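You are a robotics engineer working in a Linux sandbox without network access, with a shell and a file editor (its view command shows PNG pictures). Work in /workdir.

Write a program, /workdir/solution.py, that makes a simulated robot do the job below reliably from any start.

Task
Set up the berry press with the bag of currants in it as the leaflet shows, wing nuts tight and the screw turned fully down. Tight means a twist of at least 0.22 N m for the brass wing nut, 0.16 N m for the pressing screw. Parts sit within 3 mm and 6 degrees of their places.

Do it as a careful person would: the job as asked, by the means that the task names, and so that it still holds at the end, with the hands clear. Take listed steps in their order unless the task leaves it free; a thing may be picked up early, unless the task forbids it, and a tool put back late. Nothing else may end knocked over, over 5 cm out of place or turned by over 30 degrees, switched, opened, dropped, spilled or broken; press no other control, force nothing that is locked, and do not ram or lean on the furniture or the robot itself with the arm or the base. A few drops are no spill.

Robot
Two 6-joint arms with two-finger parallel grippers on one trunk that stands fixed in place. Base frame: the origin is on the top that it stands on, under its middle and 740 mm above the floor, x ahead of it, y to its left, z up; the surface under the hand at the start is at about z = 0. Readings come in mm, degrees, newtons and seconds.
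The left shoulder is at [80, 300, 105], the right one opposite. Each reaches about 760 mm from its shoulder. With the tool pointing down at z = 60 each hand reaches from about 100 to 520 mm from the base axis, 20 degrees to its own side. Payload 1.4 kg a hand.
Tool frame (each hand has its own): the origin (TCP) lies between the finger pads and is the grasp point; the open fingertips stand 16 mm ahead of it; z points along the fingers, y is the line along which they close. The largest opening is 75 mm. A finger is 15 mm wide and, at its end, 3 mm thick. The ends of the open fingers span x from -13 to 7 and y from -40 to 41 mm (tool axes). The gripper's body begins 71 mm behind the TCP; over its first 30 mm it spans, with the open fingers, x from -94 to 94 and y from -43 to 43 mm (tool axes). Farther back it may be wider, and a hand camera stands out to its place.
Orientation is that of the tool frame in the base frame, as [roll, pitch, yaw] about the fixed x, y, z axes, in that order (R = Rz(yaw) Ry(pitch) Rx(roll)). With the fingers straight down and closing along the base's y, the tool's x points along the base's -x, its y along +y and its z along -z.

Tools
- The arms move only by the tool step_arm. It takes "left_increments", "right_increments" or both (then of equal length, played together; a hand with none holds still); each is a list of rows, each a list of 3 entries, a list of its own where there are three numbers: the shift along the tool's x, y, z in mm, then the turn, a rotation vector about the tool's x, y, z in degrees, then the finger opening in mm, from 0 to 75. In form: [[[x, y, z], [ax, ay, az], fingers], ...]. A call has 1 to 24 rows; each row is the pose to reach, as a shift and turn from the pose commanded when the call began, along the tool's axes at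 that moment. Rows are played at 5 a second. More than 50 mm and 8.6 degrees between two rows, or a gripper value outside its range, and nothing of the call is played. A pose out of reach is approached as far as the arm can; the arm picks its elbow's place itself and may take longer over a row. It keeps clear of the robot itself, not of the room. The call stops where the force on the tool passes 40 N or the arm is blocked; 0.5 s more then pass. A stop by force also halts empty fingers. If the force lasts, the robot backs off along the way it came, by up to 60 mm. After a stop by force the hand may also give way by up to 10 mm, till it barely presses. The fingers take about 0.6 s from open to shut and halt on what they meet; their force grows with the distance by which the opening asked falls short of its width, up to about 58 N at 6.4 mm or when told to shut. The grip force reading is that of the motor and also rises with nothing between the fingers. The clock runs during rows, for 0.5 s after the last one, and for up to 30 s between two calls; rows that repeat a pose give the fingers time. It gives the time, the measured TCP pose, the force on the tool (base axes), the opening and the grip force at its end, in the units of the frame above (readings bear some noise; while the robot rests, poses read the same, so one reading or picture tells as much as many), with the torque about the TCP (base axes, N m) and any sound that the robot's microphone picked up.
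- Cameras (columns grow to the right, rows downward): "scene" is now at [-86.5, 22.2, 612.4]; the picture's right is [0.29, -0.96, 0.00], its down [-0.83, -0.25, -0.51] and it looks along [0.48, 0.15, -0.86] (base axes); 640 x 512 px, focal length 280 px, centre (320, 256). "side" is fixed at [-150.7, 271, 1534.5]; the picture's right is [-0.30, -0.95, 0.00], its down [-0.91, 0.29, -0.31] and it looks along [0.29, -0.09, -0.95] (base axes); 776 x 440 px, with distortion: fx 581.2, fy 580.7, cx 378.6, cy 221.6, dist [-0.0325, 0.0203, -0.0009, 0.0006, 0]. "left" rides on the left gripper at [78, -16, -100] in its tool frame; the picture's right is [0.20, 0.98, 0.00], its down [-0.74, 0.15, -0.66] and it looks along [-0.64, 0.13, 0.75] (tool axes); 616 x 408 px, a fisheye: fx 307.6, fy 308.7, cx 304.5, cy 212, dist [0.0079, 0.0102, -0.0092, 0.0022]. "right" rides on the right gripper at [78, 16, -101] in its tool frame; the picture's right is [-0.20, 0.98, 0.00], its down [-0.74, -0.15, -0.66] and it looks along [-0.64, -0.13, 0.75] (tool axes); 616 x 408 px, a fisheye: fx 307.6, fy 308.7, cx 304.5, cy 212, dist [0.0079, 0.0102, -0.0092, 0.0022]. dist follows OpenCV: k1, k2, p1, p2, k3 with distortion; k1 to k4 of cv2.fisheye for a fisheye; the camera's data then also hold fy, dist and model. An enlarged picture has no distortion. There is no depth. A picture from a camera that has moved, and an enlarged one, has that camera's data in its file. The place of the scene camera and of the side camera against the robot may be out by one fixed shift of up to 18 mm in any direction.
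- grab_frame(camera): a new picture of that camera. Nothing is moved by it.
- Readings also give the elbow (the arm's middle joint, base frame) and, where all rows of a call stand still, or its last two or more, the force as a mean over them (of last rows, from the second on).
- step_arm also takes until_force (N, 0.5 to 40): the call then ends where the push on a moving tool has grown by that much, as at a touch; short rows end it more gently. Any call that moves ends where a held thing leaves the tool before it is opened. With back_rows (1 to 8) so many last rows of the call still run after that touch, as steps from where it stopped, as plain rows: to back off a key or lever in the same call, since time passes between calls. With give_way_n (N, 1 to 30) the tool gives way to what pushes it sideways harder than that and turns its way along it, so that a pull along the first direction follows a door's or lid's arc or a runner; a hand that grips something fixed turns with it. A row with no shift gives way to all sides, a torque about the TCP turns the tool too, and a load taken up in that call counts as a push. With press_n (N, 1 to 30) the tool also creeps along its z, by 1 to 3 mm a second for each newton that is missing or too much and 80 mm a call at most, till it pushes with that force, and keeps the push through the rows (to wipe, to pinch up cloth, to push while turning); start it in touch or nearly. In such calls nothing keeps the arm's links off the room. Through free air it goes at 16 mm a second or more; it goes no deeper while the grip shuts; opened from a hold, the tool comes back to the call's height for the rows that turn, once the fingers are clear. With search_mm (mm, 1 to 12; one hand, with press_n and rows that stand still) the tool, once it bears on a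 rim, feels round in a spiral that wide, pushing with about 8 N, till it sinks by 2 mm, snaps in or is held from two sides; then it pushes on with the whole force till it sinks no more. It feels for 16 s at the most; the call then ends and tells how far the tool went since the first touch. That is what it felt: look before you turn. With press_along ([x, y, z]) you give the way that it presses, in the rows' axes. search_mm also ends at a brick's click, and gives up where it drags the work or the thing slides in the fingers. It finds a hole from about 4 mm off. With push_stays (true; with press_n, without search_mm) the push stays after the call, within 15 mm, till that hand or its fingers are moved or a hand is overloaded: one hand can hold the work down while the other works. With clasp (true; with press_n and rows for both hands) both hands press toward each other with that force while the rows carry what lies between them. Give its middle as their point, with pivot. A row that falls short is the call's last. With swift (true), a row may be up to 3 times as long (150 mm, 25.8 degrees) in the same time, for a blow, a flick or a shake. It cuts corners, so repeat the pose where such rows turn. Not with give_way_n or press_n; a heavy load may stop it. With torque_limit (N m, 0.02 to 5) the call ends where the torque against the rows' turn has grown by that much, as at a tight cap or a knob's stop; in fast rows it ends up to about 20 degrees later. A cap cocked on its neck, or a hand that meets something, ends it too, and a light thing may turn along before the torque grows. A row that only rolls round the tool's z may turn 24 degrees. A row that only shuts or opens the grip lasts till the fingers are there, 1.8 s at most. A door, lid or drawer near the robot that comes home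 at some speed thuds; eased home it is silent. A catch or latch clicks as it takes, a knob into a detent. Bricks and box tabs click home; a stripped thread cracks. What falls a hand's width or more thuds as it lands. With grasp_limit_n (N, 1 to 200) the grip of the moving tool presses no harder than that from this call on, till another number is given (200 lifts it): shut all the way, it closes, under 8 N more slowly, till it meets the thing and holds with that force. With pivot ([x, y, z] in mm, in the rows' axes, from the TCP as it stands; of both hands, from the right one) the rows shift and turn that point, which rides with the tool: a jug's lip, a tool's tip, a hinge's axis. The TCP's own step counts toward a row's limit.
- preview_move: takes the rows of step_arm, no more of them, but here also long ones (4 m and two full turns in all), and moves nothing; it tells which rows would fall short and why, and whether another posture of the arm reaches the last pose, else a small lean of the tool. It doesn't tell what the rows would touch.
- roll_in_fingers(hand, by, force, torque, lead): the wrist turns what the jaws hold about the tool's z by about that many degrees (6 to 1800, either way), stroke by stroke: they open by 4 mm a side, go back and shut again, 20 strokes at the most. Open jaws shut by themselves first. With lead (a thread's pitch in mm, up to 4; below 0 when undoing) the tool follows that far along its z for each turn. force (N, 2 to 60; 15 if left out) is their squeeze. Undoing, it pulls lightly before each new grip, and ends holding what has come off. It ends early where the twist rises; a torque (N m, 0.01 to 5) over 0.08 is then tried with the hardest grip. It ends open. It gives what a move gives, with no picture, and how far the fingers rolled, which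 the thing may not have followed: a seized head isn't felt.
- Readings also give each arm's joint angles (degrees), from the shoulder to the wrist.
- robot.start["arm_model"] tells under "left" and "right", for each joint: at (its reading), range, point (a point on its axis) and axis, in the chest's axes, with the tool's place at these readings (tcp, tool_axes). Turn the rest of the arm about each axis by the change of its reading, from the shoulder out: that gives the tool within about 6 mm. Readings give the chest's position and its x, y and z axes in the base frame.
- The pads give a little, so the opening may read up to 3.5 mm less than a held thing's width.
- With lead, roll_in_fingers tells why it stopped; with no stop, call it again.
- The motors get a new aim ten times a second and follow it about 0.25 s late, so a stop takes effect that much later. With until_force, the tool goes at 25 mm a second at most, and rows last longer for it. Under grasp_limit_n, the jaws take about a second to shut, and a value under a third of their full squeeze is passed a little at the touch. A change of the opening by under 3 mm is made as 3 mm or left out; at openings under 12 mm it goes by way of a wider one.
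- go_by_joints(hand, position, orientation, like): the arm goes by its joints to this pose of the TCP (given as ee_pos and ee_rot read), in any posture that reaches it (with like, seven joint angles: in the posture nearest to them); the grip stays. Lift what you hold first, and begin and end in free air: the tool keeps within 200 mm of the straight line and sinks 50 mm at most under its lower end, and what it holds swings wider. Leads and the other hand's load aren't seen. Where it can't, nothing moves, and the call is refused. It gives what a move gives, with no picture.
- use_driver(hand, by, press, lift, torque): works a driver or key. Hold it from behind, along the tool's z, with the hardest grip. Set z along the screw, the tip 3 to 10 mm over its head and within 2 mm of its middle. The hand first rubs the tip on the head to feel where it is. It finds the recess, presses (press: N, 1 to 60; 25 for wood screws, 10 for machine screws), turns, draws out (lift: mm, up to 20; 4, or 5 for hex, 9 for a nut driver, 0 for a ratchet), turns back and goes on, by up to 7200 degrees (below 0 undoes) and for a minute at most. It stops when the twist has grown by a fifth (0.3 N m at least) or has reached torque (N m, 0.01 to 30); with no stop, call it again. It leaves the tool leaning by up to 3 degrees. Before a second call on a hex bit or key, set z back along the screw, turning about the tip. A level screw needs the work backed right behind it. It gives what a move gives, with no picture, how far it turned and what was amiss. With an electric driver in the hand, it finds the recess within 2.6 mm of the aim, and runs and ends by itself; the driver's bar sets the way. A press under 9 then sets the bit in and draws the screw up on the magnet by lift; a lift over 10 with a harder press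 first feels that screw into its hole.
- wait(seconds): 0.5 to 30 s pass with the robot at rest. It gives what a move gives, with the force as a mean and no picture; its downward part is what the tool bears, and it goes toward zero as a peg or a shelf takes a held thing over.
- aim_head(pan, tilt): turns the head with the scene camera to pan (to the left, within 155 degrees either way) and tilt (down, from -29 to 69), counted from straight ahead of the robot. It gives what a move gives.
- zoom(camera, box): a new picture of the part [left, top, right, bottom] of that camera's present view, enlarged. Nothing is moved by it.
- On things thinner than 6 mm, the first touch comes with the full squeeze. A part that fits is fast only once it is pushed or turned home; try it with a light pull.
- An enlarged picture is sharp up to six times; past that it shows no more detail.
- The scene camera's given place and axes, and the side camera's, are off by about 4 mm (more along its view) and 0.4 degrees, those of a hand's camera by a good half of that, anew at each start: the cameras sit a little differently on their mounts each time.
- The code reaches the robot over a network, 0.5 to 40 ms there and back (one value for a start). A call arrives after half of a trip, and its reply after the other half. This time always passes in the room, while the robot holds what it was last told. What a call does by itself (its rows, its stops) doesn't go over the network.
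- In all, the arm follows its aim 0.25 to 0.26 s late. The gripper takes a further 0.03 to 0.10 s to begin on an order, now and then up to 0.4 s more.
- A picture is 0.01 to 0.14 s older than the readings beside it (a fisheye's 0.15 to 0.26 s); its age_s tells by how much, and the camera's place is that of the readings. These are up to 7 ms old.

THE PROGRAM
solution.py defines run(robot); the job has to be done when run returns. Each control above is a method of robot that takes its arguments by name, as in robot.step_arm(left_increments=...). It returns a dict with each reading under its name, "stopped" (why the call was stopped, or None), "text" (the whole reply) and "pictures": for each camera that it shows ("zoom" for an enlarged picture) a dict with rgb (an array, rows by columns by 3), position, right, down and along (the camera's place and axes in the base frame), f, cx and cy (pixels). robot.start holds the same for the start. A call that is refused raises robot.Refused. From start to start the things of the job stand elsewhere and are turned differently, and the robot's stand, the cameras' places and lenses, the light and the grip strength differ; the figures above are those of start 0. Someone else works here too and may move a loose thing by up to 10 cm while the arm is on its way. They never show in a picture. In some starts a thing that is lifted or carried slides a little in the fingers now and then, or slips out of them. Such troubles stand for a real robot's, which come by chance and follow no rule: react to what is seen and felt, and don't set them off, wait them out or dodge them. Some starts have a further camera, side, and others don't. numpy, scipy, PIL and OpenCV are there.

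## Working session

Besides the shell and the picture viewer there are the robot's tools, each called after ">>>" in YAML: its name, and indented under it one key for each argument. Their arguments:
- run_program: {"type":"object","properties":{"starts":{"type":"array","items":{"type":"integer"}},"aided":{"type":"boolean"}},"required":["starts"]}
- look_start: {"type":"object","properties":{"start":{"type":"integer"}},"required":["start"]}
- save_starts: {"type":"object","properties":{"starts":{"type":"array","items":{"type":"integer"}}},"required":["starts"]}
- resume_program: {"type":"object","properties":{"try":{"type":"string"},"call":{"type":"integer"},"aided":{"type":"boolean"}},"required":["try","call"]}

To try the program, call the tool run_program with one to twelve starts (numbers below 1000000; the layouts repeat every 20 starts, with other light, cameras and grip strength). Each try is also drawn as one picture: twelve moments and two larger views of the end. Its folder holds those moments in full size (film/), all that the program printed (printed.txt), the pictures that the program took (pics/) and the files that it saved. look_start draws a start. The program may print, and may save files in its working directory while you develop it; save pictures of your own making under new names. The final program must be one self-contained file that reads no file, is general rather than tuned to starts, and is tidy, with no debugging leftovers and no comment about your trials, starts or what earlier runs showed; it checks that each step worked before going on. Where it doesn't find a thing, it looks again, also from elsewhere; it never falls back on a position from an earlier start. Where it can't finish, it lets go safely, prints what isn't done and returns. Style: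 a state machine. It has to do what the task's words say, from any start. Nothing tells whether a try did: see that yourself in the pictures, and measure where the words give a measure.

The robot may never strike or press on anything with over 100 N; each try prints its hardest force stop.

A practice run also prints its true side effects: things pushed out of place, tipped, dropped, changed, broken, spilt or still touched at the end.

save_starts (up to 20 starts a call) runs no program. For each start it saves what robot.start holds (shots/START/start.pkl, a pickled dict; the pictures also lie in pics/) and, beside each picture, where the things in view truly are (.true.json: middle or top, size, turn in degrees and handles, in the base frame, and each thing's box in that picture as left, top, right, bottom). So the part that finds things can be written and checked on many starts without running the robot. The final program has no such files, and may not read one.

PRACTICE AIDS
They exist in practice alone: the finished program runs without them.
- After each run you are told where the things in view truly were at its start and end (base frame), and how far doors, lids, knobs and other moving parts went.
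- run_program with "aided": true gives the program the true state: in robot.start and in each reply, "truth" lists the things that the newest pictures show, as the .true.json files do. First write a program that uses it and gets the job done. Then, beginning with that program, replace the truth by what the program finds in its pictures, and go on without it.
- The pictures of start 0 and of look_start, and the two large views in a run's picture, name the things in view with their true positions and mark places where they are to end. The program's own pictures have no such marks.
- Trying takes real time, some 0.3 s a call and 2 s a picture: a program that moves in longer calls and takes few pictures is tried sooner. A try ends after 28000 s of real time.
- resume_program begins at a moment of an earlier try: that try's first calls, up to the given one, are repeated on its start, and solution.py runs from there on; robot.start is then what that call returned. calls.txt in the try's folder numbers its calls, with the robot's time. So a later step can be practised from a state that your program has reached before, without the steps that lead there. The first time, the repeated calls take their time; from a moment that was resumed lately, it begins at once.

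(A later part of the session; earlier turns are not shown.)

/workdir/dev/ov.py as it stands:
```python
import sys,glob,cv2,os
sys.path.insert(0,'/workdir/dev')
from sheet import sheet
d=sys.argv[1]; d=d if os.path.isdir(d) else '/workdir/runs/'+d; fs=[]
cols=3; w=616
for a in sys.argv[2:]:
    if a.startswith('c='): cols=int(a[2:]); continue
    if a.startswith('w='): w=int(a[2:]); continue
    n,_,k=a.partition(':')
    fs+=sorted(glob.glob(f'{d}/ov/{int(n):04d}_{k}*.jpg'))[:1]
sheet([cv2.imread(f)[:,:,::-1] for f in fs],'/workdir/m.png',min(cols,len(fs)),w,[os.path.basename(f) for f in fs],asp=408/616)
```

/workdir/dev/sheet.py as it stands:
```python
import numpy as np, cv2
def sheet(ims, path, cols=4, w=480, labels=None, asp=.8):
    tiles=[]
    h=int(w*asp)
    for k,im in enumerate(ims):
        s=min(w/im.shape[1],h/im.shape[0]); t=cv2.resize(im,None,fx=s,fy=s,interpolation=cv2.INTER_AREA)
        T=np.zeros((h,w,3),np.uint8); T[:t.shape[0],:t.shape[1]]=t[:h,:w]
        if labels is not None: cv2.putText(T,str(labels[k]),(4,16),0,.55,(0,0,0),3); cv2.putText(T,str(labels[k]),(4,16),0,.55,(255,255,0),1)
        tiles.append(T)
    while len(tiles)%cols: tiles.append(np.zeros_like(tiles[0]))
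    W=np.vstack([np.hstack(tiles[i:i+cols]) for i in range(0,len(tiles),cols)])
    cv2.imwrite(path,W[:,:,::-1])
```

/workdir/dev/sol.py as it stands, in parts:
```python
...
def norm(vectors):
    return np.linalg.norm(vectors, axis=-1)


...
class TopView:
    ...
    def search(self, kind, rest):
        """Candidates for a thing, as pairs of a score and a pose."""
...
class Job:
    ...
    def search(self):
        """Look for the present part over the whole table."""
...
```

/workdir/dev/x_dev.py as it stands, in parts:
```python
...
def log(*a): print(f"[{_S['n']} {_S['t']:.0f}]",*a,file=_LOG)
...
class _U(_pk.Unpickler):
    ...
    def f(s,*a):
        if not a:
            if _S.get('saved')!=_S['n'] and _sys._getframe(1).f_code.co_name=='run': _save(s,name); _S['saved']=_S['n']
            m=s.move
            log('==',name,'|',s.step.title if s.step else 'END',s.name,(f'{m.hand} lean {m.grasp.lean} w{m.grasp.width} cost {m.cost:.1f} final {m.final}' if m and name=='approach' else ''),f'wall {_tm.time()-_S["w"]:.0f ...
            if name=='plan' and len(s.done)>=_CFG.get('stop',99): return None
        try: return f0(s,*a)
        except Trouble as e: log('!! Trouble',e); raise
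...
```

View /workdir/m.png

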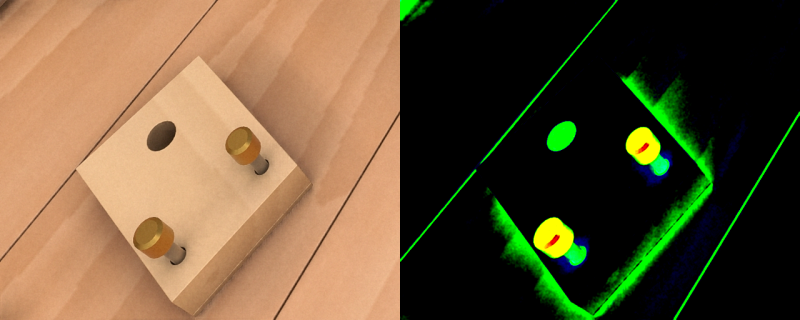

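```bash
cd /workdir/dev; export OMP_NUM_THREADS=1; W=250 ./tr 027_start21 118 190 "half|pin" | grep -vE "^\[(13[0-9]|16[0-9]) " | cut -c1-260; python3 ov.py 027_start21 129:half1 158:half1 190:half1 190:half2 c=2 w=616
```

```text
 => r half 1 OK q0.79 -0.2 0.2 36.2 -0.1 -0.2 90.4 => r half 2 OK q0.71 0.4 -18.2 64.1 0.0 0.0 -88.9
[118 177] == fit | right half half 2
[119 179] >r 6r 7.8 -0.8 23.7 | 0.1 -0.0 0.4 g0 F 3.7 0.6 -0.2 gap 6.3 57.6  => r half 1 OK q0.78 -0.4 0.1 36.0 -0.1 -0.1 90.2 => r half 2 OK q0.72 -1.5 -18.5 37.6 -0.5 0.2 -89.1
[121 180] >r 2r 0.5 0.0 1.5 | 0.2 -0.3 0.5 g0 F 3.2 1.2 -1.0 gap 6.3 58.0  => r half 1 OK q0.77 -0.5 0.2 36.0 -0.1 -0.0 90.1 => r half 2 OK q0.73 -0.6 -17.7 36.9 -0.2 0.2 -89.8
[123 182] >r 4r -10.0 14.0 3.1 | 0.1 -0.1 0.1 g0 F -1.0 -0.1 -3.3 gap 6.3 58.3  => r half 1 OK q0.73 -0.7 0.2 36.0 -0.1 -0.0 89.9 => r half 2 OK q0.73 -0.7 -1.7 37.1 -0.1 -0.1 -89.9
[125 183] >r 2r -0.2 1.4 0.5 | -0.0 0.1 0.2 g0 F 1.1 -0.1 -1.4 gap 6.3 58.5  => r half 1 OK q0.75 -0.8 0.3 35.9 -0.0 -0.0 89.8 => r half 2 OK q0.74 -0.7 0.3 37.0 0.1 -0.1 -90.0
[126 183] == release | right half half 2
[127 184] >r 1r 0.0 0.0 0.0 g22 F -1.5 -0.8 -1.1 gap 22.4 0.0 
[128 185] >r 5r -5.7 1.0 -39.9 | 0.3 0.0 0.1 g22 F -1.5 -1.7 -2.2 gap 22.4 0.1 
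[128 185] == check | right half half 2 => r half 1 OK q0.79 -0.8 0.5 35.9 -0.0 -0.1 89.7 => r half 2 OK q0.77 -0.7 0.3 36.6 0.3 -0.1 -90.3
[129 185] == plan | front pin half 2
[129 185] == approach | front pin pin 1 right lean 24 w14.8 cost 1.2 final True
[140 202] >r 2r 2.6 -0.1 11.7 | 1.7 3.0 1.8 g0 F -0.7 -2.4 -3.2 gap 13.3 57.9  => r half 1 OK q0.71 -0.7 0.5 36.0 -0.0 -0.1 89.5 => r half 2 OK q0.70 -1.0 0.4 36.5 0.2 -0.1 -90.2 => r pin 1 OK q0.68 -73.8 3.5 132.5 1.0 0.6 30.1
[141 202] == fit | front pin pin 1
[142 204] >r 5r 6.4 -0.5 11.6 | 1.1 -0.2 -0.1 g0 F 1.0 2.3 1.3 gap 13.3 57.7  => r half 1 OK q0.68 -0.7 0.5 36.0 -0.0 -0.1 89.6 => r half 2 OK q0.68 -1.1 0.3 36.3 0.1 -0.1 -90.3 => r pin 1 OK q0.67 -74.3 -0.3 117.8 -0.6 0.6 29.7
[144 206] >r 5r -1.0 -0.6 -0.4 | -0.3 -0.6 0.2 g0 F 1.5 2.2 2.0 gap 13.3 57.7  => r half 1 OK q0.68 -0.6 0.7 35.9 -0.0 -0.1 89.7 => r half 2 OK q0.69 -1.2 0.4 36.3 0.1 -0.1 -90.3 => r pin 1 OK q0.61 -73.6 0.7 118.3 -0.2 -0.3 29.6
[146 208] >r 5r -1.1 -0.9 0.0 | -0.3 0.2 -0.0 g0 F 0.2 2.4 1.4 gap 13.3 58.1  => r half 1 OK q0.71 -0.5 0.9 35.9 -0.0 -0.1 89.9 => r half 2 OK q0.69 -1.1 0.3 36.4 0.1 -0.1 -90.3 => r pin 1 OK q0.70 -72.6 0.1 119.7 -0.5 0.2 29.5
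[148 209] >r 3r 3.8 0.0 9.1 | -0.5 -0.4 -0.1 g0 until_force=14 F -0.1 0.3 1.8 gap 13.3 57.5  => r half 1 OK q0.70 -0.4 1.0 35.9 -0.0 -0.1 90.0 => r half 2 OK q0.68 -1.1 0.4 36.4 0.1 -0.1 -90.2 => r pin 1 OK q0.61 -72.8 0.5 109.5 -0.2 0.7 29.6
[150 211] >r 7r 10.4 0.4 25.2 | -0.0 -0.9 0.0 g0 until_force=14 F 2.2 2.2 2.2 gap 13.3 57.8  => r half 1 NO q0.31 -0.4 1.0 35.9 -0.0 -0.1 89.9 => r half 2 OK q0.68 -1.0 0.3 36.4 0.1 -0.1 -90.2 => r pin 1 OK q0.72 -70.5 1.1 81.9 0.5 -1.6 29.9
[152 214] >r 6r 9.6 1.3 21.8 | -0.2 1.7 -0.1 g0 until_force=14 F -0.5 -2.0 -0.3 gap 13.3 58.1  => r half 1 NO q0.39 -0.4 1.0 35.9 -0.0 -0.1 90.0 => r half 2 OK q0.67 -1.0 0.4 36.4 0.1 -0.1 -90.2 => r pin 1 OK q0.70 -72.6 0.8 58.4 -0.3 0.4 30.2
[154 215] >r 2r 0.1 -0.7 2.1 | -0.0 -0.8 -0.0 g0 F -0.1 0.2 -0.8 gap 13.3 57.8  => r half 1 NO q0.38 -0.4 1.0 35.9 -0.0 -0.1 90.0 => r half 2 OK q0.68 -0.8 0.3 36.3 0.1 -0.1 -90.3 => r pin 1 OK q0.74 -72.2 0.7 56.0 -0.1 0.0 30.0
[155 215] == release | front pin pin 1
[156 216] >r 1r 0.0 0.0 0.0 g29 F 0.0 -1.4 -2.0 gap 28.3 0.1 
[157 217] >r 5r -7.9 -0.3 -38.8 | 0.0 -0.1 0.1 g29 F 0.2 -1.8 -2.2 gap 28.3 0.1 
[157 217] == check | front pin pin 1 => r half 1 OK q0.42 -0.3 0.5 36.0 -0.0 -0.1 88.8 => r half 2 OK q0.68 -0.8 0.5 36.3 0.1 -0.1 -90.3 => r pin 1 OK q0.67 -72.5 2.5 52.4 1.2 0.4 29.9
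[158 217] == plan | back pin pin 1
[158 217] == approach | back pin pin 2 right lean 32 w14.8 cost 1.7 final True
[159 221] >r 14r 223.6 -307.0 -41.1 | 40.6 -6.0 73.8 g29 F 1.5 -0.6 1.5 gap 28.3 0.1  => r pin 2 OK q0.86 221.2 -503.4 6.0
[170 234] >r 24r 126.5 366.9 -186.3 | -27.4 0.5 -45.2 g0 F -2.0 -2.4 -3.1 gap 13.3 57.8  => r half 1 OK q0.46 -0.9 -0.2 36.0 -0.0 -0.1 88.7 => r half 2 OK q0.70 -0.9 0.8 36.4 0.1 -0.1 -90.2 => r pin 2 OK q0.92 72.1 2.4 131.7 0.6 0.0 -0.7
[171 234] == fit | back pin pin 2
[172 236] >r 5r 8.1 -1.3 9.9 | 0.5 0.0 -0.3 g0 F 0.1 -0.7 -1.8 gap 13.3 58.3  => r half 1 NO q0.31 -1.1 -0.7 36.0 -0.0 -0.1 88.5 => r half 2 OK q0.67 -1.1 0.5 36.3 0.1 -0.1 -90.2 => r pin 2 OK q0.86 68.1 -1.7 116.0 -0.5 0.9 -0.5
[174 238] >r 5r -1.8 -0.3 -1.7 | -0.2 -0.8 0.5 g0 F 3.4 2.3 1.6 gap 13.3 57.8  => r half 1 NO q0.36 -1.2 -0.8 36.0 -0.0 -0.1 88.5 => r half 2 OK q0.70 -1.1 0.5 36.3 0.1 -0.1 -90.2 => r pin 2 OK q0.87 70.5 -1.8 118.7 -0.1 0.0 -0.8
[176 239] >r 3r 4.3 0.7 7.7 | -0.1 -0.0 0.0 g0 until_force=14 F 2.9 1.5 1.7 gap 13.3 58.3  => r half 1 NO q0.31 -1.1 -0.8 36.0 -0.0 -0.1 88.5 => r half 2 OK q0.71 -1.4 0.6 36.3 0.1 -0.1 -90.2 => r pin 2 OK q0.87 72.1 -0.2 111.0 0.1 0.5 -0.9
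[178 241] >r 7r 14.1 1.1 22.8 | 0.1 -1.0 -0.1 g0 until_force=14 F 4.0 2.6 2.1 gap 13.3 58.1  => r half 1 NO q0.30 -1.2 -0.8 36.0 -0.0 -0.1 88.5 => r half 2 OK q0.64 -1.6 0.1 36.3 0.1 -0.1 -90.0 => r pin 2 OK q0.84 73.4 -1.3 83.6 -0.0 -1.1 -0.7
[180 243] >r 6r 12.6 1.2 20.4 | -0.2 0.8 0.1 g0 until_force=14 F 0.2 -0.3 1.3 gap 13.3 58.1  => r half 1 NO q0.38 -1.2 -0.8 36.0 -0.0 -0.1 88.5 => r half 2 OK q0.65 -2.0 -0.2 36.2 0.1 -0.1 -90.0 => r pin 2 OK q0.88 71.6 -0.9 62.1 -0.2 -0.4 -0.6
[182 244] >r 2r 0.8 -1.1 3.3 | -0.0 -0.5 0.3 g0 until_force=14 F 1.8 2.5 1.0 gap 13.3 58.1  => r half 1 NO q0.36 -1.2 -0.8 36.0 -0.0 -0.1 88.5 => r half 2 OK q0.63 -2.0 -0.2 36.2 0.0 -0.1 -90.1 => r pin 2 OK q0.84 73.1 -1.3 56.2 0.1 -0.7 -0.9
[184 245] >r 2r -1.9 0.5 0.2 | -0.3 0.2 -0.7 g0 F -3.4 -1.0 -2.8 gap 13.3 58.7  => r half 1 NO q0.32 -1.2 -0.8 36.0 -0.0 -0.1 88.5 => r half 2 OK q0.64 -1.8 -0.3 36.2 0.0 -0.1 -90.2 => r pin 2 OK q0.75 72.2 -1.3 57.8 -0.4 0.4 -0.3
[186 247] >r 2r 0.8 0.5 0.4 | -0.3 -0.6 0.0 g0 F 2.4 3.0 0.8 gap 13.3 57.8  => r half 1 NO q0.34 -1.2 -0.8 36.0 -0.0 -0.1 88.5 => r half 2 OK q0.60 -1.9 -0.4 36.2 0.0 -0.1 -90.3 => r pin 2 OK q0.86 72.0 -1.0 56.3 -0.2 0.3 -0.1
[187 247] == release | back pin pin 2
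[188 248] >r 1r 0.0 0.0 -0.0 g29 F 2.6 2.6 2.1 gap 28.3 0.0 
[189 249] >r 5r -10.4 -0.5 -38.2 | -0.0 -0.0 0.1 g29 F 0.1 -0.3 -1.4 gap 28.3 0.1 
[189 249] == check | back pin pin 2 => r half 1 NO q0.35 -1.2 -0.8 36.0 -0.0 -0.1 88.5 => r half 2 OK q0.61 -1.5 -0.5 36.2 0.0 -0.1 -90.3
[190 249] see r pin 1 NO | on press -0.9 2.3 -0.5 1.1 0.6 -0.1 | press -72.6 2.3 52.3 1.2 0.4 29.9 => r pin 2 OK q0.82 72.7 -1.4 51.5 -0.7 0.5 -0.2
[190 249] == plan | bag pin 2
[190 249] == approach | bag bag right lean 24 w17 cost 1.1 final True
```

View /workdir/m.png

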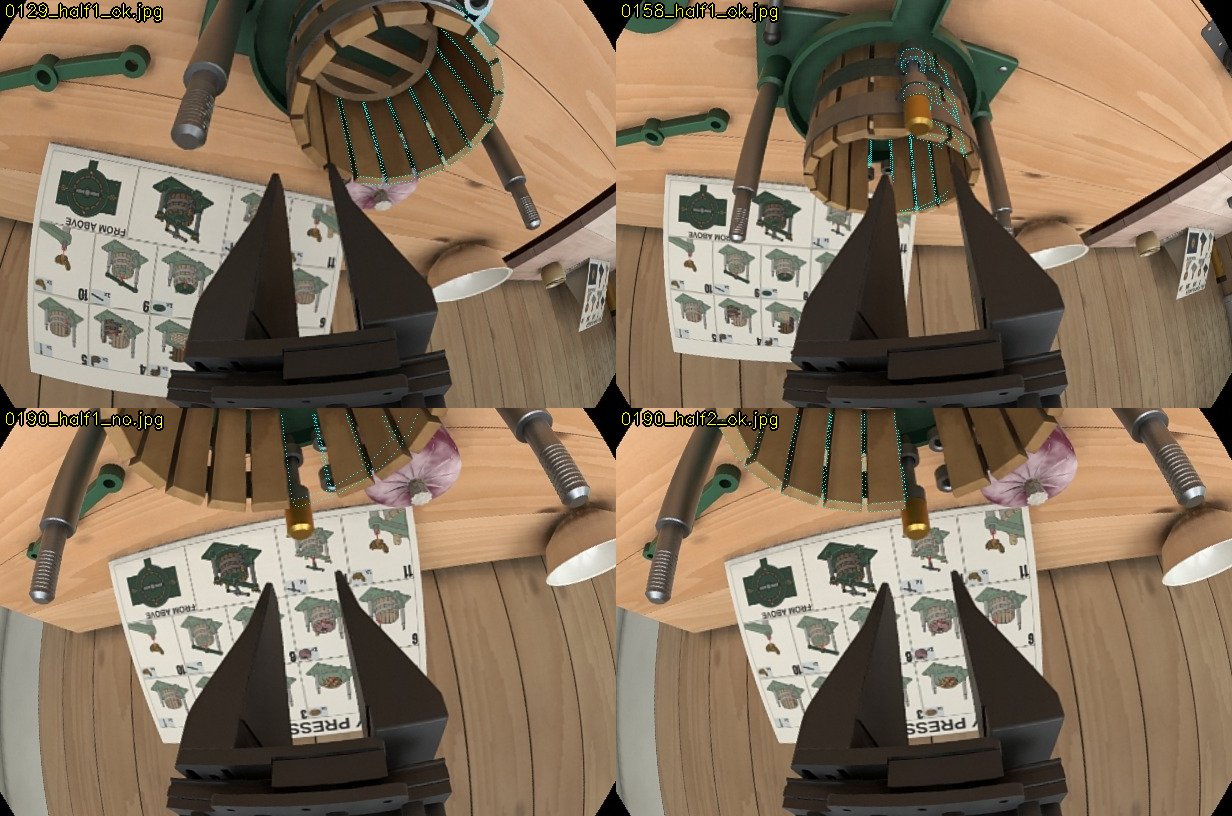

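```bash
cd /workdir/dev; export OMP_NUM_THREADS=1; cat > crop.py <<'E'
import sys,glob,cv2
from sheet import sheet
run=sys.argv[1]; x0,y0,x1,y1=map(int,sys.argv[2].split(',')); fs=[]
cols=3;w=460
for a in sys.argv[3:]:
    if a.startswith('c='): cols=int(a[2:]); continue
    if a.startswith('w='): w=int(a[2:]); continue
    n,_,k=a.partition(':')
    fs+=sorted(glob.glob(f'/workdir/runs/{run}/ov/{int(n):04d}_{k}*.jpg'))[:1]
sheet([cv2.imread(f)[y0:y1,x0:x1,::-1] for f in fs],'/workdir/m.png',min(cols,len(fs)),w,[f.split('/')[-1] for f in fs],asp=(y1-y0)/(x1-x0))
E
python3 crop.py 027_start21 130,0,480,300 149:half1 151:half1 153:half1; ./lg 027_start21 148 151 | cut -c1-190
```

```text
[148 209] >r 3r 3.8 0.0 9.1 | -0.5 -0.4 -0.1 g0 until_force=14 @ 222.8 -104.4 199.5 F -0.1 0.3 1.8 M 0.02 -0.10 -0.04 gap 13.3 57.5 
[149 209] see r press OK q0.80 n491 inn 0.7 0.3 0.1 0.1 -0.0 -0.1 | at 299.6 -99.7 0.0
[149 209] see r half 1 OK q0.70 n513 inn 0.3 -0.6 -0.4 -0.1 -0.2 0.0 | press -0.4 1.0 35.9 -0.0 -0.1 90.0
[149 209] see r half 2 OK q0.68 n801 inn -0.1 0.1 -0.0 -0.1 0.0 0.0 | press -1.1 0.4 36.4 0.1 -0.1 -90.2
[149 209] see r pin 1 OK q0.61 n98 inn -1.2 0.4 0.6 -0.1 1.1 0.1 | press -72.8 0.5 109.5 -0.2 0.7 29.6
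[150 211] >r 7r 10.4 0.4 25.2 | -0.0 -0.9 0.0 g0 until_force=14 @ 221.4 -104.8 171.6 F 2.2 2.2 2.2 M -0.02 0.06 -0.02 gap 13.3 57.8 
[151 211] see r press OK q0.77 n542 inn -0.7 0.5 0.0 0.0 -0.3 0.0 | at 299.6 -99.7 0.0
[151 211] see r half 1 NO q0.31 n454 inn -0.6 0.2 1.5 -0.0 -0.2 -0.5 | press -0.4 1.0 35.9 -0.0 -0.1 89.9
[151 211] see r half 2 OK q0.68 n769 inn 0.1 0.2 0.0 0.0 0.0 0.1 | press -1.0 0.3 36.4 0.1 -0.1 -90.2
[151 211] see r pin 1 OK q0.72 n76 inn -0.1 0.3 0.7 -0.4 -2.3 -0.9 | press -70.5 1.1 81.9 0.5 -1.6 29.9
```

View /workdir/m.png

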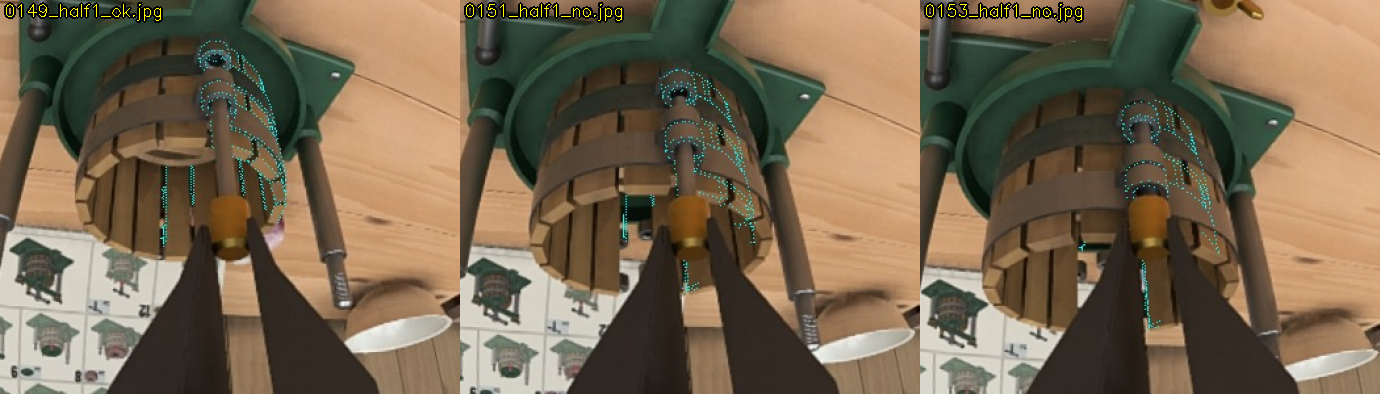

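```bash
cd /workdir/dev; export OMP_NUM_THREADS=1; grep -nE "!!|approach" ../runs/027_start22/log.txt | cut -c1-150 | head -12; n=$(grep -m1 '!!' ../runs/027_start22/log.txt | sed 's/\[\([0-9]*\).*/\1/'); W=230 ./lg 027_start22 $((n-22)) $((n+2)) "see . press" | sed 's/ n[0-9]* inn/ inn/'
```

```text
54:[55 95] == approach | grid grid left lean 8 w56.7 cost 3.7 final True wall 139
87:[76 124] == approach | left half half 1 left lean 16 w6.4 cost 1.1 final True wall 187
126:[99 153] == approach | right half half 2 left lean 16 w6.4 cost 1.4 final True wall 240
165:[122 184] !! Trouble the left arm was stopped: stopped in row 4 (left hand): the force on the tool passed its limit at 44 N (the readings are from
177:[126 192] !! Trouble the left arm was stopped: stopped in row 5 (left hand): the held thing left the tool; the commanded pose is now the measured 
181:[128 194]   > step_arm l 24r -54.3 101.1 44.2 | -54.9 -31.1 -158.1 g0  @ 367.4 183.3 186.9 F 0.9 -0.1 5.7 M -0.13 0.09 -0.04 gap 0.0 42.2  left ha
182:[128 194] !! Trouble a move was refused: row 1 steps farther than a row can; nothing moved
185:[130 197]   > step_arm l 4r -14.8 -2.5 0.1 | 0.0 0.0 0.0 g20  @ 368.0 186.2 188.6 F 1.1 -1.7 -1.4 M 0.05 -0.02 0.07 gap 20.0 0.1  left hand out of
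235:[167 252] !! Trouble the half is not to be seen
287:[209 310] !! Trouble the half is not to be seen
339:[251 368] !! Trouble the half is not to be seen
391:[293 427] !! Trouble the half is not to be seen
[100 157] >l 16r 313.6 180.0 -49.5 | -30.0 3.2 -97.3 g22 @ 217.0 627.0 137.9 F -0.8 -1.1 0.9 M -0.07 0.01 -0.02 gap 22.3 0.0 
[101 157] see l half 2 OK q0.51 inn -2.4 -0.3 0.7 0.3 0.1 -0.0 | at 168.7 655.9 0.0
[101 157] == grasp | right half half 2 wall 246
[102 159] >l 4r 2.3 1.5 20.8 | -0.1 -0.4 -0.2 g22 @ 216.1 630.7 118.5 F 0.7 0.6 1.1 M -0.01 0.04 0.00 gap 22.3 0.1 
[103 159] see l half 2 OK q0.52 inn -0.3 -0.6 0.1 0.1 -0.0 -0.2 | at 168.4 655.8 0.0
[104 160] >l 5r 3.0 0.1 18.2 | 0.1 -0.2 0.1 g22 @ 216.3 634.0 99.2 F 0.0 -0.4 2.4 M -0.04 0.01 0.03 gap 22.3 0.1 
[105 160] see l half 2 OK q0.55 inn 0.0 0.2 -0.2 0.1 -0.1 -0.1 | at 168.3 655.8 0.0
[106 162] >l 3r 0.0 0.0 0.0 g0 grasp_limit_n=60 @ 216.1 633.6 98.9 F 0.5 2.6 1.9 M -0.12 0.01 0.04 gap 6.4 60.4 
[107 163] >l 4r -7.6 1.1 -23.8 g0 @ 216.6 633.7 120.6 F 0.4 0.4 -3.9 M 0.09 -0.08 0.03 gap 6.4 59.9 
[108 163] see l half 2 OK q0.59 inn 0.1 0.4 0.4 0.1 0.1 0.1 | at 168.9 656.3 22.1
[108 163] == carry | right half half 2 wall 256
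[109 171] >l 24r 300.8 -287.4 -226.2 | 21.1 0.6 28.3 g0 @ 353.3 195.0 233.3 F 0.2 1.1 -0.4 M -0.01 -0.05 -0.03 gap 6.4 60.3 
[110 173] >l 10r 14.0 -14.2 75.9 | -8.1 1.5 4.7 g0 @ 374.7 180.8 160.8 F -3.8 2.7 -3.7 M -0.02 -0.01 -0.01 gap 6.4 60.2 
[111 173] see l half 1 NO q0.13 inn 0.5 -0.3 0.6 -0.4 0.1 -0.0 | press 0.8 -1.0 36.7 -0.4 -0.3 89.6
[111 173] see l half 2 OK q0.59 inn 3.9 -5.8 2.1 -8.1 -4.6 0.4 | press -17.6 -23.8 66.8 -10.4 4.0 -89.8
[111 173] == fit | right half half 2 wall 273
[112 175] >l 6r 6.9 -4.7 23.0 | 1.6 -9.8 -0.4 g0 @ 377.9 179.9 142.0 F 0.4 0.8 14.4 M -0.20 0.50 -0.03 gap 6.6 60.3 
[113 175] see l half 1 NO q0.18 inn 2.4 1.4 -0.5 0.3 -0.3 0.7 | press 0.8 -1.0 36.7 -0.4 -0.3 89.6
[113 175] see l half 2 OK q0.58 inn 2.7 -5.4 1.6 -7.1 -3.9 -0.5 | press -8.9 -22.0 47.2 -8.1 2.6 -90.8
[114 177] >l 3r 5.0 -2.1 3.4 | 0.5 -7.7 -0.9 g0 @ 381.1 180.8 137.5 F 1.8 1.2 11.0 M 0.09 0.48 0.06 gap 6.6 60.0 
[115 177] see l half 1 NO q0.18 inn -0.2 0.3 4.0 -0.6 -0.0 0.4 | press 0.8 -1.0 36.7 -0.4 -0.3 89.6
[115 177] see l half 2 OK q0.54 inn 4.9 -9.1 2.4 -11.5 -6.0 0.0 | press -10.3 -20.4 44.7 -11.1 5.0 -89.9
[116 178] >l 4r 7.0 -1.6 -3.6 | 2.0 -10.9 -1.4 g0 @ 386.4 183.7 147.7 F 4.4 7.6 16.6 M -0.89 1.41 0.47 gap 6.6 59.6 
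[117 178] see l half 1 NO q0.14 inn -0.5 -1.4 -1.6 0.2 -0.2 -0.9 | press 0.8 -1.0 36.7 -0.4 -0.3 89.6
[117 178] see l half 2 NO q0.48 inn 6.6 -9.7 0.7 -14.6 -8.6 5.2 | press 17.6 -11.4 49.5 4.0 -3.9 -85.6
[118 180] >l 4r 16.5 0.0 -4.6 | 1.3 3.9 4.4 g0 @ 386.5 182.2 148.0 F 9.3 15.2 18.4 M -1.33 1.64 0.47 gap 6.6 60.2 
[119 180] see l half 1 NO q0.24 inn 0.5 0.6 1.9 1.3 -0.3 0.1 | press 0.8 -1.0 36.7 -0.4 -0.3 89.6
[119 180] see l half 2 OK q0.62 inn 8.8 -12.4 1.3 -15.9 -11.3 1.2 | press -4.9 -27.5 52.4 -15.8 0.3 -85.8
[120 182] >l 5r 20.6 1.0 -6.1 | 2.2 -14.5 4.1 g0 @ 377.6 176.7 166.5 F 17.1 17.4 23.9 M -1.21 1.14 0.05 gap 6.0 59.9 
[121 182] see l half 1 NO q0.39 inn -2.6 -4.2 -1.0 -0.7 2.3 1.7 | press 0.8 -1.0 36.7 -0.4 -0.3 89.6
[121 182] see l half 2 OK q0.58 inn 6.0 -7.8 -3.7 -11.9 -10.1 -2.2 | press 4.3 -34.0 61.6 -10.8 -6.9 -89.2
[122 184] >l 6r 26.6 4.0 -2.6 | -1.0 -9.2 6.9 g0 @ 373.8 179.3 183.0 F 0.5 -1.2 5.6 M -0.23 0.17 0.02 gap 6.0 59.9 STOP 4 (left hand): the force on the tool passed its limit at 44 N (the readings are from after the stop); the comm
[122 184] !! Trouble the left arm was stopped: STOP 4 (left hand): the force on the tool passed its limit at 44 N (the readings are from after the stop); the commanded pose is now the measured one
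[122 184] == recover | right half half 2 wall 303
[123 184] see l half 1 NO q0.33 inn -1.2 -0.5 -2.4 -0.3 0.2 -0.2 | press 0.8 -1.0 36.7 -0.4 -0.3 89.6
[123 184] see l half 2 OK q0.60 inn 0.6 -2.0 -1.6 -3.4 -1.3 -0.4 | press 13.2 -31.7 76.3 -4.4 -11.8 -86.9
[123 184] == carry | right half half 2 wall 305
[124 190] >l 23r 22.0 3.7 -7.3 | 1.8 -1.6 11.5 g0 @ 367.8 180.8 182.0 F 2.5 5.9 18.8 M -0.99 0.66 -0.02 gap 6.0 60.4 
```

```bash
cd /workdir/dev; export OMP_NUM_THREADS=1; python3 ov.py 027_start22 105:half2 108:half2 111:half2 111:half1 113:half2 115:half2 c=2 w=616; ./lg 027_start22 96 99 | cut -c1-170
```

```text
[96 150] see l press OK q0.73 n330 inn 0.3 -0.3 -0.1 0.0 -0.0 0.0 | at 349.0 249.3 0.0
[96 150] see l grid OK q0.83 n234 inn -0.8 1.9 -1.2 -1.7 0.1 0.4 | press 1.4 -0.5 29.6 -0.0 -0.1 179.9
[96 150] see l half 1 OK q0.70 n596 inn -0.2 0.2 0.1 0.0 -0.0 0.0 | press 1.4 -0.4 37.7 -0.2 -0.0 89.8
[96 150] == release | left half half 1 wall 236
[97 152] >l 1r -0.0 0.0 0.0 g22 @ 380.3 298.0 132.5 F 2.5 0.4 1.6 M 0.04 0.04 0.02 gap 22.3 0.1 
[98 153] >l 5r -5.5 1.8 -39.4 | 0.1 -0.1 -0.0 g22 @ 377.6 301.5 173.5 F -3.6 -1.1 -2.2 M 0.01 -0.02 0.04 gap 22.3 0.2 
[98 153] == check | left half half 1 wall 238
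[99 153] see l press OK q0.75 n336 inn -0.1 1.2 -0.2 0.1 0.1 0.2 | at 349.0 249.3 0.0
[99 153] see l half 1 OK q0.71 n492 inn -0.5 0.6 0.5 -0.4 0.1 -0.3 | press 0.8 -1.0 36.7 -0.4 -0.3 89.6
[99 153] == plan | right half half 1 wall 240
[99 153] == approach | right half half 2 left lean 16 w6.4 cost 1.4 final True wall 240
```

View /workdir/m.png

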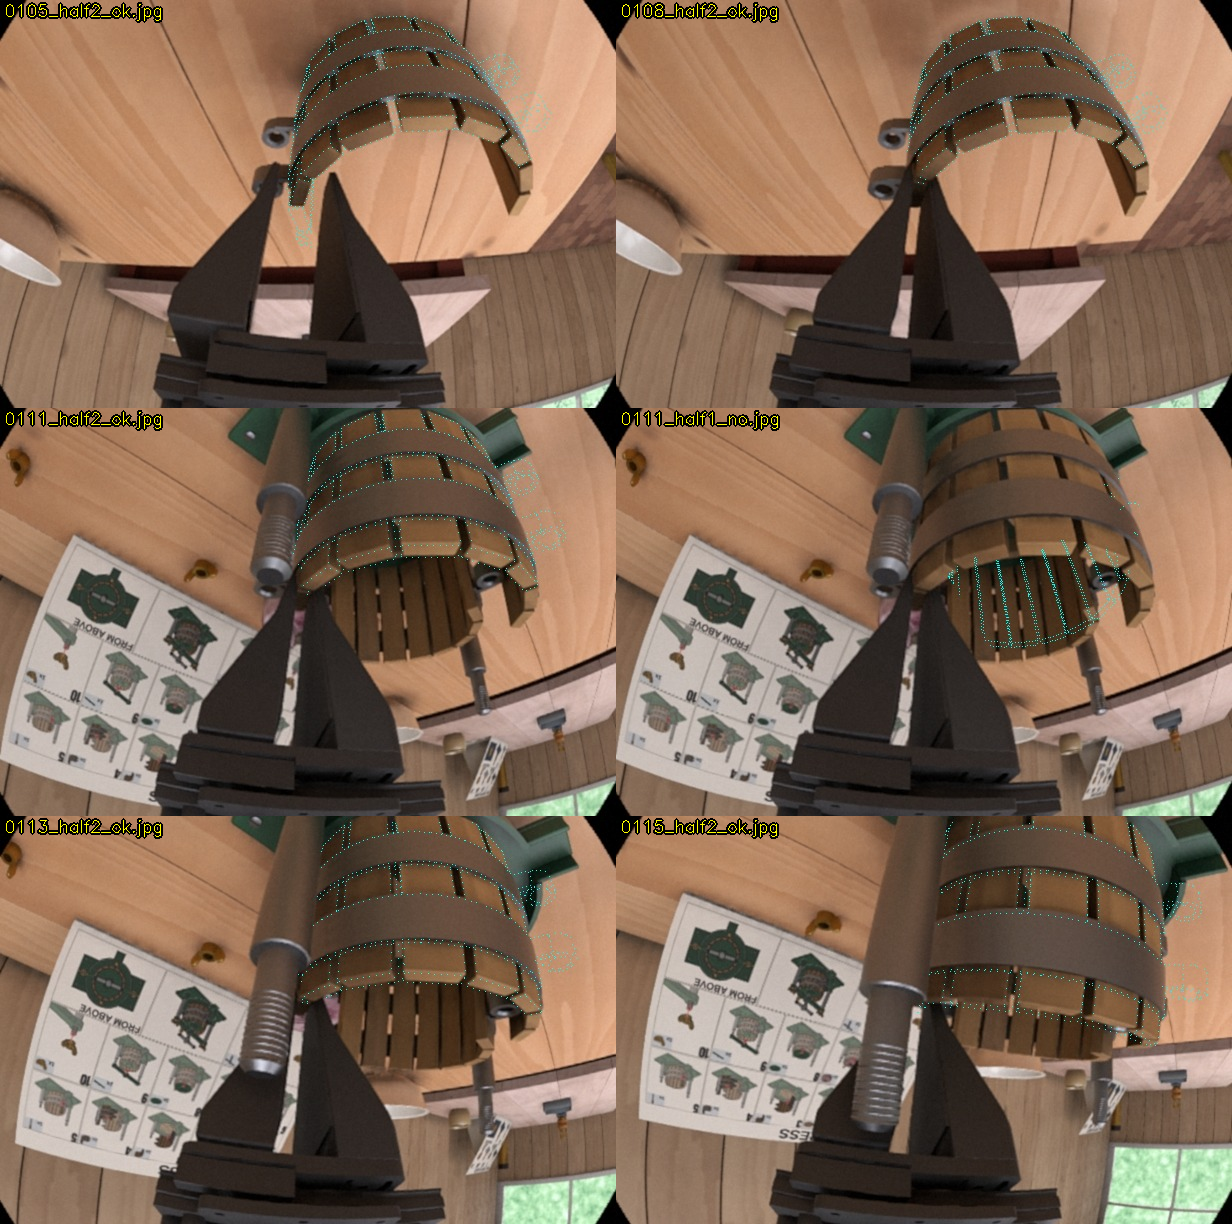

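```bash
cd /workdir/dev; export OMP_NUM_THREADS=1; grep -E "==|!!" ../runs/027_start23/log.txt | grep -E "screw|!!" | grep -v stir | cut -c1-130 | head -32; cat > fstat.py <<'E'
import sys,re,glob,numpy as np,collections
D=collections.defaultdict(list)
for f in sum([glob.glob(f'/workdir/runs/{a}/log.txt') for a in sys.argv[1:]],[]):
    st=None
    for l in open(f):
        if '==' in l: st=l.split('==')[1].split()[0]
        m=re.search(r' F (\S+) (\S+) (\S+) M',l)
        if m and 'until' not in l: D[st].append((np.linalg.norm([float(x) for x in m.groups()]),f.split('/')[-2],l.split()[0]))
for k,v in D.items():
    a=np.array([x[0] for x in v]); print(k,len(a),np.percentile(a,[50,90,99,100]).round(1),[(round(x[0]),x[1][-2:],x[2]) for x in sorted(v)[-3:]])
E
python3 fstat.py '027_start2[134]' '02[01]_start0'
```

```text
[662 959] == plan | screw nut 1  wall 1316
[662 959] == approach | screw screw right lean 0 w11.8 cost 5.2 final False wall 1317
[664 963] == grasp | screw screw  wall 1321
[671 969] == carry | screw screw  wall 1329
[674 977] == fit | screw screw  wall 1340
[676 979] == release | screw screw  wall 1343
[679 981] == plan | screw screw  wall 1346
[681 990] == approach | screw screw left lean -12 w13.4 cost 1.2 final True wall 1354
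[684 998] == grasp | screw screw  wall 1361
[693 1004] == carry | screw screw  wall 1370
[695 1009] == fit | screw screw  wall 1378
[706 1029] == release | screw screw  wall 1419
[708 1032] == check | screw screw  wall 1424
[711 1036] !! Trouble the screw is not to be seen in its place
[711 1036] == recover | screw screw  wall 1432
[713 1041] == plan | screw screw  wall 1436
[713 1041] == search | screw screw  wall 1436
[731 1055] == sweep | screw screw  wall 1453
[731 1055] == plan | screw screw  wall 1453
[731 1055] !! Trouble no hand can take the screw to its place
[731 1055] == recover | screw screw  wall 1454
[734 1059] == plan | screw screw  wall 1457
[734 1059] !! Trouble no hand can take the screw to its place
[734 1059] == recover | screw screw  wall 1458
[735 1059] == plan | screw screw  wall 1460
[735 1059] !! Trouble no hand can take the screw to its place
[735 1059] == recover | screw screw  wall 1461
[736 1059] == plan | screw screw  wall 1462
[736 1059] !! Trouble no hand can take the screw to its place
[736 1059] == recover | screw screw  wall 1463
[737 1059] == plan | screw screw  wall 1465
[737 1059] !! Trouble no hand can take the screw to its place
None 16 [2.1 6.3 6.5 6.6] [(6, '24', '[3'), (6, '21', '[1'), (7, 't0', '[3')]
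calibrate 57 [2.9 5.2 6.9 7. ] [(6, '21', '[32'), (7, '24', '[46'), (7, '21', '[42')]
sweep 8 [3.  4.7 5.  5. ] [(4, '24', '[69'), (5, '24', '[67'), (5, '24', '[59')]
approach 78 [2.9 5.4 7.4 8. ] [(7, 't0', '[195'), (7, '24', '[186'), (8, '24', '[515')]
grasp 254 [ 2.7  6.1  8.9 10.2] [(9, '24', '[328'), (10, '23', '[216'), (10, 't0', '[204')]
carry 67 [ 3.7  7.9 10.9 11.6] [(10, '24', '[308'), (11, '21', '[273'), (12, 't0', '[429')]
fit 271 [ 4.   7.1 10.1 11.5] [(10, 't0', '[391'), (10, 't0', '[401'), (11, 't0', '[413')]
release 127 [2.6 4.6 6.8 9.1] [(7, '21', '[313'), (7, '24', '[718'), (9, '23', '[305')]
prepare_nut 31 [3.6 5.1 7.4 7.5] [(5, '24', '[586'), (7, '21', '[472'), (8, '24', '[541')]
wind 592 [3.2 4.8 6.2 8.4] [(6, '24', '[669'), (7, '23', '[624'), (8, '23', '[564')]
recover 14 [3.4 6.2 6.8 6.9] [(6, '24', '[582'), (7, '24', '[583'), (7, '24', '[479')]
tighten_nut 47 [3.4 5.  5.8 5.9] [(5, '24', '[681'), (6, '21', '[446'), (6, '24', '[682')]
leave 8 [4.5 4.7 4.8 4.8] [(5, '24', '[512'), (5, '21', '[450'), (5, '21', '[765')]
plan 33 [4.9 6.2 7.  7. ] [(7, '21', '[293'), (7, '23', '[53'), (7, '21', '[634')]
check 2 [3.9 6.4 7.  7.1] [(1, '23', '[710'), (7, '24', '[721')]
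prepare_screw 12 [3.  4.6 5.2 5.2] [(4, '21', '[705'), (5, '24', '[724'), (5, '24', '[723')]
stir 74 [ 4.8  6.2 12.2 15.8] [(8, '21', '[753'), (11, '21', '[754'), (16, '24', '[822')]
search 4 [4.3 5.  5.2 5.2] [(4, '24', '[738'), (5, '23', '[714'), (5, '23', '[715')]
tighten_screw 19 [ 8.5 11.6 12.8 13. ] [(12, '24', '[830'), (12, '24', '[831'), (13, '24', '[832')]
finish 7 [3.1 5.5 6.5 6.6] [(4, 't0', '[523'), (5, 't0', '[521'), (7, '21', '[767')]
```

```bash
cd /workdir/dev; export OMP_NUM_THREADS=1; W=200 ./tr 027_start23 684 711 "screw"; python3 ov.py 027_start23 695:screw 699:screw 706:screw 709:screw c=2 w=616
```

```text
 => l screw OK q0.53 97.2 137.2 7.0
[684 998] == grasp | screw screw
[685 999] >l 4r -2.1 -1.6 21.8 | 0.4 0.4 -0.7 g29 F -0.8 -1.7 1.4 gap 29.4 0.0  => l screw OK q0.49 97.3 137.3 7.5
[687 1001] >l 4r 0.4 -0.9 17.7 | 0.4 0.4 0.1 g29 F 0.0 -0.1 2.0 gap 29.4 0.1  => l screw OK q0.48 97.5 137.4 7.8
[689 1002] >l 2r 0.6 0.7 0.7 | 0.0 0.2 0.1 g29 F -0.8 1.0 0.2 gap 29.4 0.1  => l screw OK q0.45 97.4 137.4 8.1
[691 1003] >l 3r 0.0 0.0 0.0 g0 grasp_limit_n=60 F -0.8 3.9 1.0 gap 14.1 56.2 
[692 1004] >l 4r 4.2 0.5 -24.6 g0 F -0.6 -0.4 -3.7 gap 14.1 55.5  => l screw OK q0.68 97.1 135.2 31.1
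[693 1004] == carry | screw screw
[694 1009] >l 17r -140.0 166.5 -189.4 | -4.2 -88.0 -14.6 g0 F 0.0 0.3 -1.2 gap 14.1 56.0  => l screw OK q0.67 -2.6 8.0 166.4 -2.2 3.5 -134.5
[695 1009] == fit | screw screw
[696 1011] >l 6r 1.3 -3.4 5.0 | 0.2 -2.8 0.4 g0 F -0.4 -0.1 -0.3 gap 14.1 56.1  => l screw OK q0.65 -3.1 1.6 163.8 -1.7 2.4 -135.3
[698 1012] >l 6r -2.2 0.8 1.5 | -0.5 -2.1 0.3 g0 F -0.7 0.4 -0.2 gap 14.1 56.5  => l screw OK q0.62 -0.2 0.7 164.9 -0.7 0.8 -135.0
[700 1014] >l 3r 8.3 0.4 1.6 | -0.2 -0.7 0.1 g0 until_force=14 F -0.3 0.5 1.5 gap 14.1 56.1  => l screw OK q0.57 1.9 -1.1 160.7 0.5 -1.2 -134.6
[702 1015] >l 2r 2.1 0.0 1.3 | -0.0 -0.0 0.1 g0 until_force=14 F -0.4 0.0 1.2 gap 14.1 56.1  => l screw OK q0.62 2.5 -1.6 160.3 0.4 -1.4 -134.7
[704 1016] >l 3r -6.6 0.2 1.5 | -0.1 -1.5 0.0 g0 F -1.9 1.8 -3.5 gap 14.1 55.6 
[705 1029] >l 4r 0.0 0.0 0.0 g0 press_n=6 search_mm=3 press_along=[1. 0.1 0.1] F 2.2 -0.1 0.4 gap 14.1 55.5 stopped in row 4 (left hand): it sank and bears again, or is held from two sides; the comman
[706 1029] == release | screw screw
[707 1030] >l 1r 0.0 0.0 0.0 g29 F -2.6 1.4 -2.2 gap 29.1 0.0 heard: thud
[708 1032] >l 5r -1.4 1.0 -40.3 | 0.0 -0.1 -0.1 g29 F 1.2 -1.8 -0.2 gap 29.1 0.1 
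[708 1032] == check | screw screw => l screw NO q0.19 24.8 -4.7 156.3 0.0 -0.0 -133.3
[710 1036] >l 17r -109.7 6.6 -34.8 | 16.1 64.2 56.7 g29 F 0.2 0.4 -0.6 gap 29.1 0.0  => l screw NO q0.31 0.3 0.5 124.3 0.0 0.0 60.1
[711 1036] !! Trouble the screw is not to be seen in its place
[711 1036] == recover | screw screw
```

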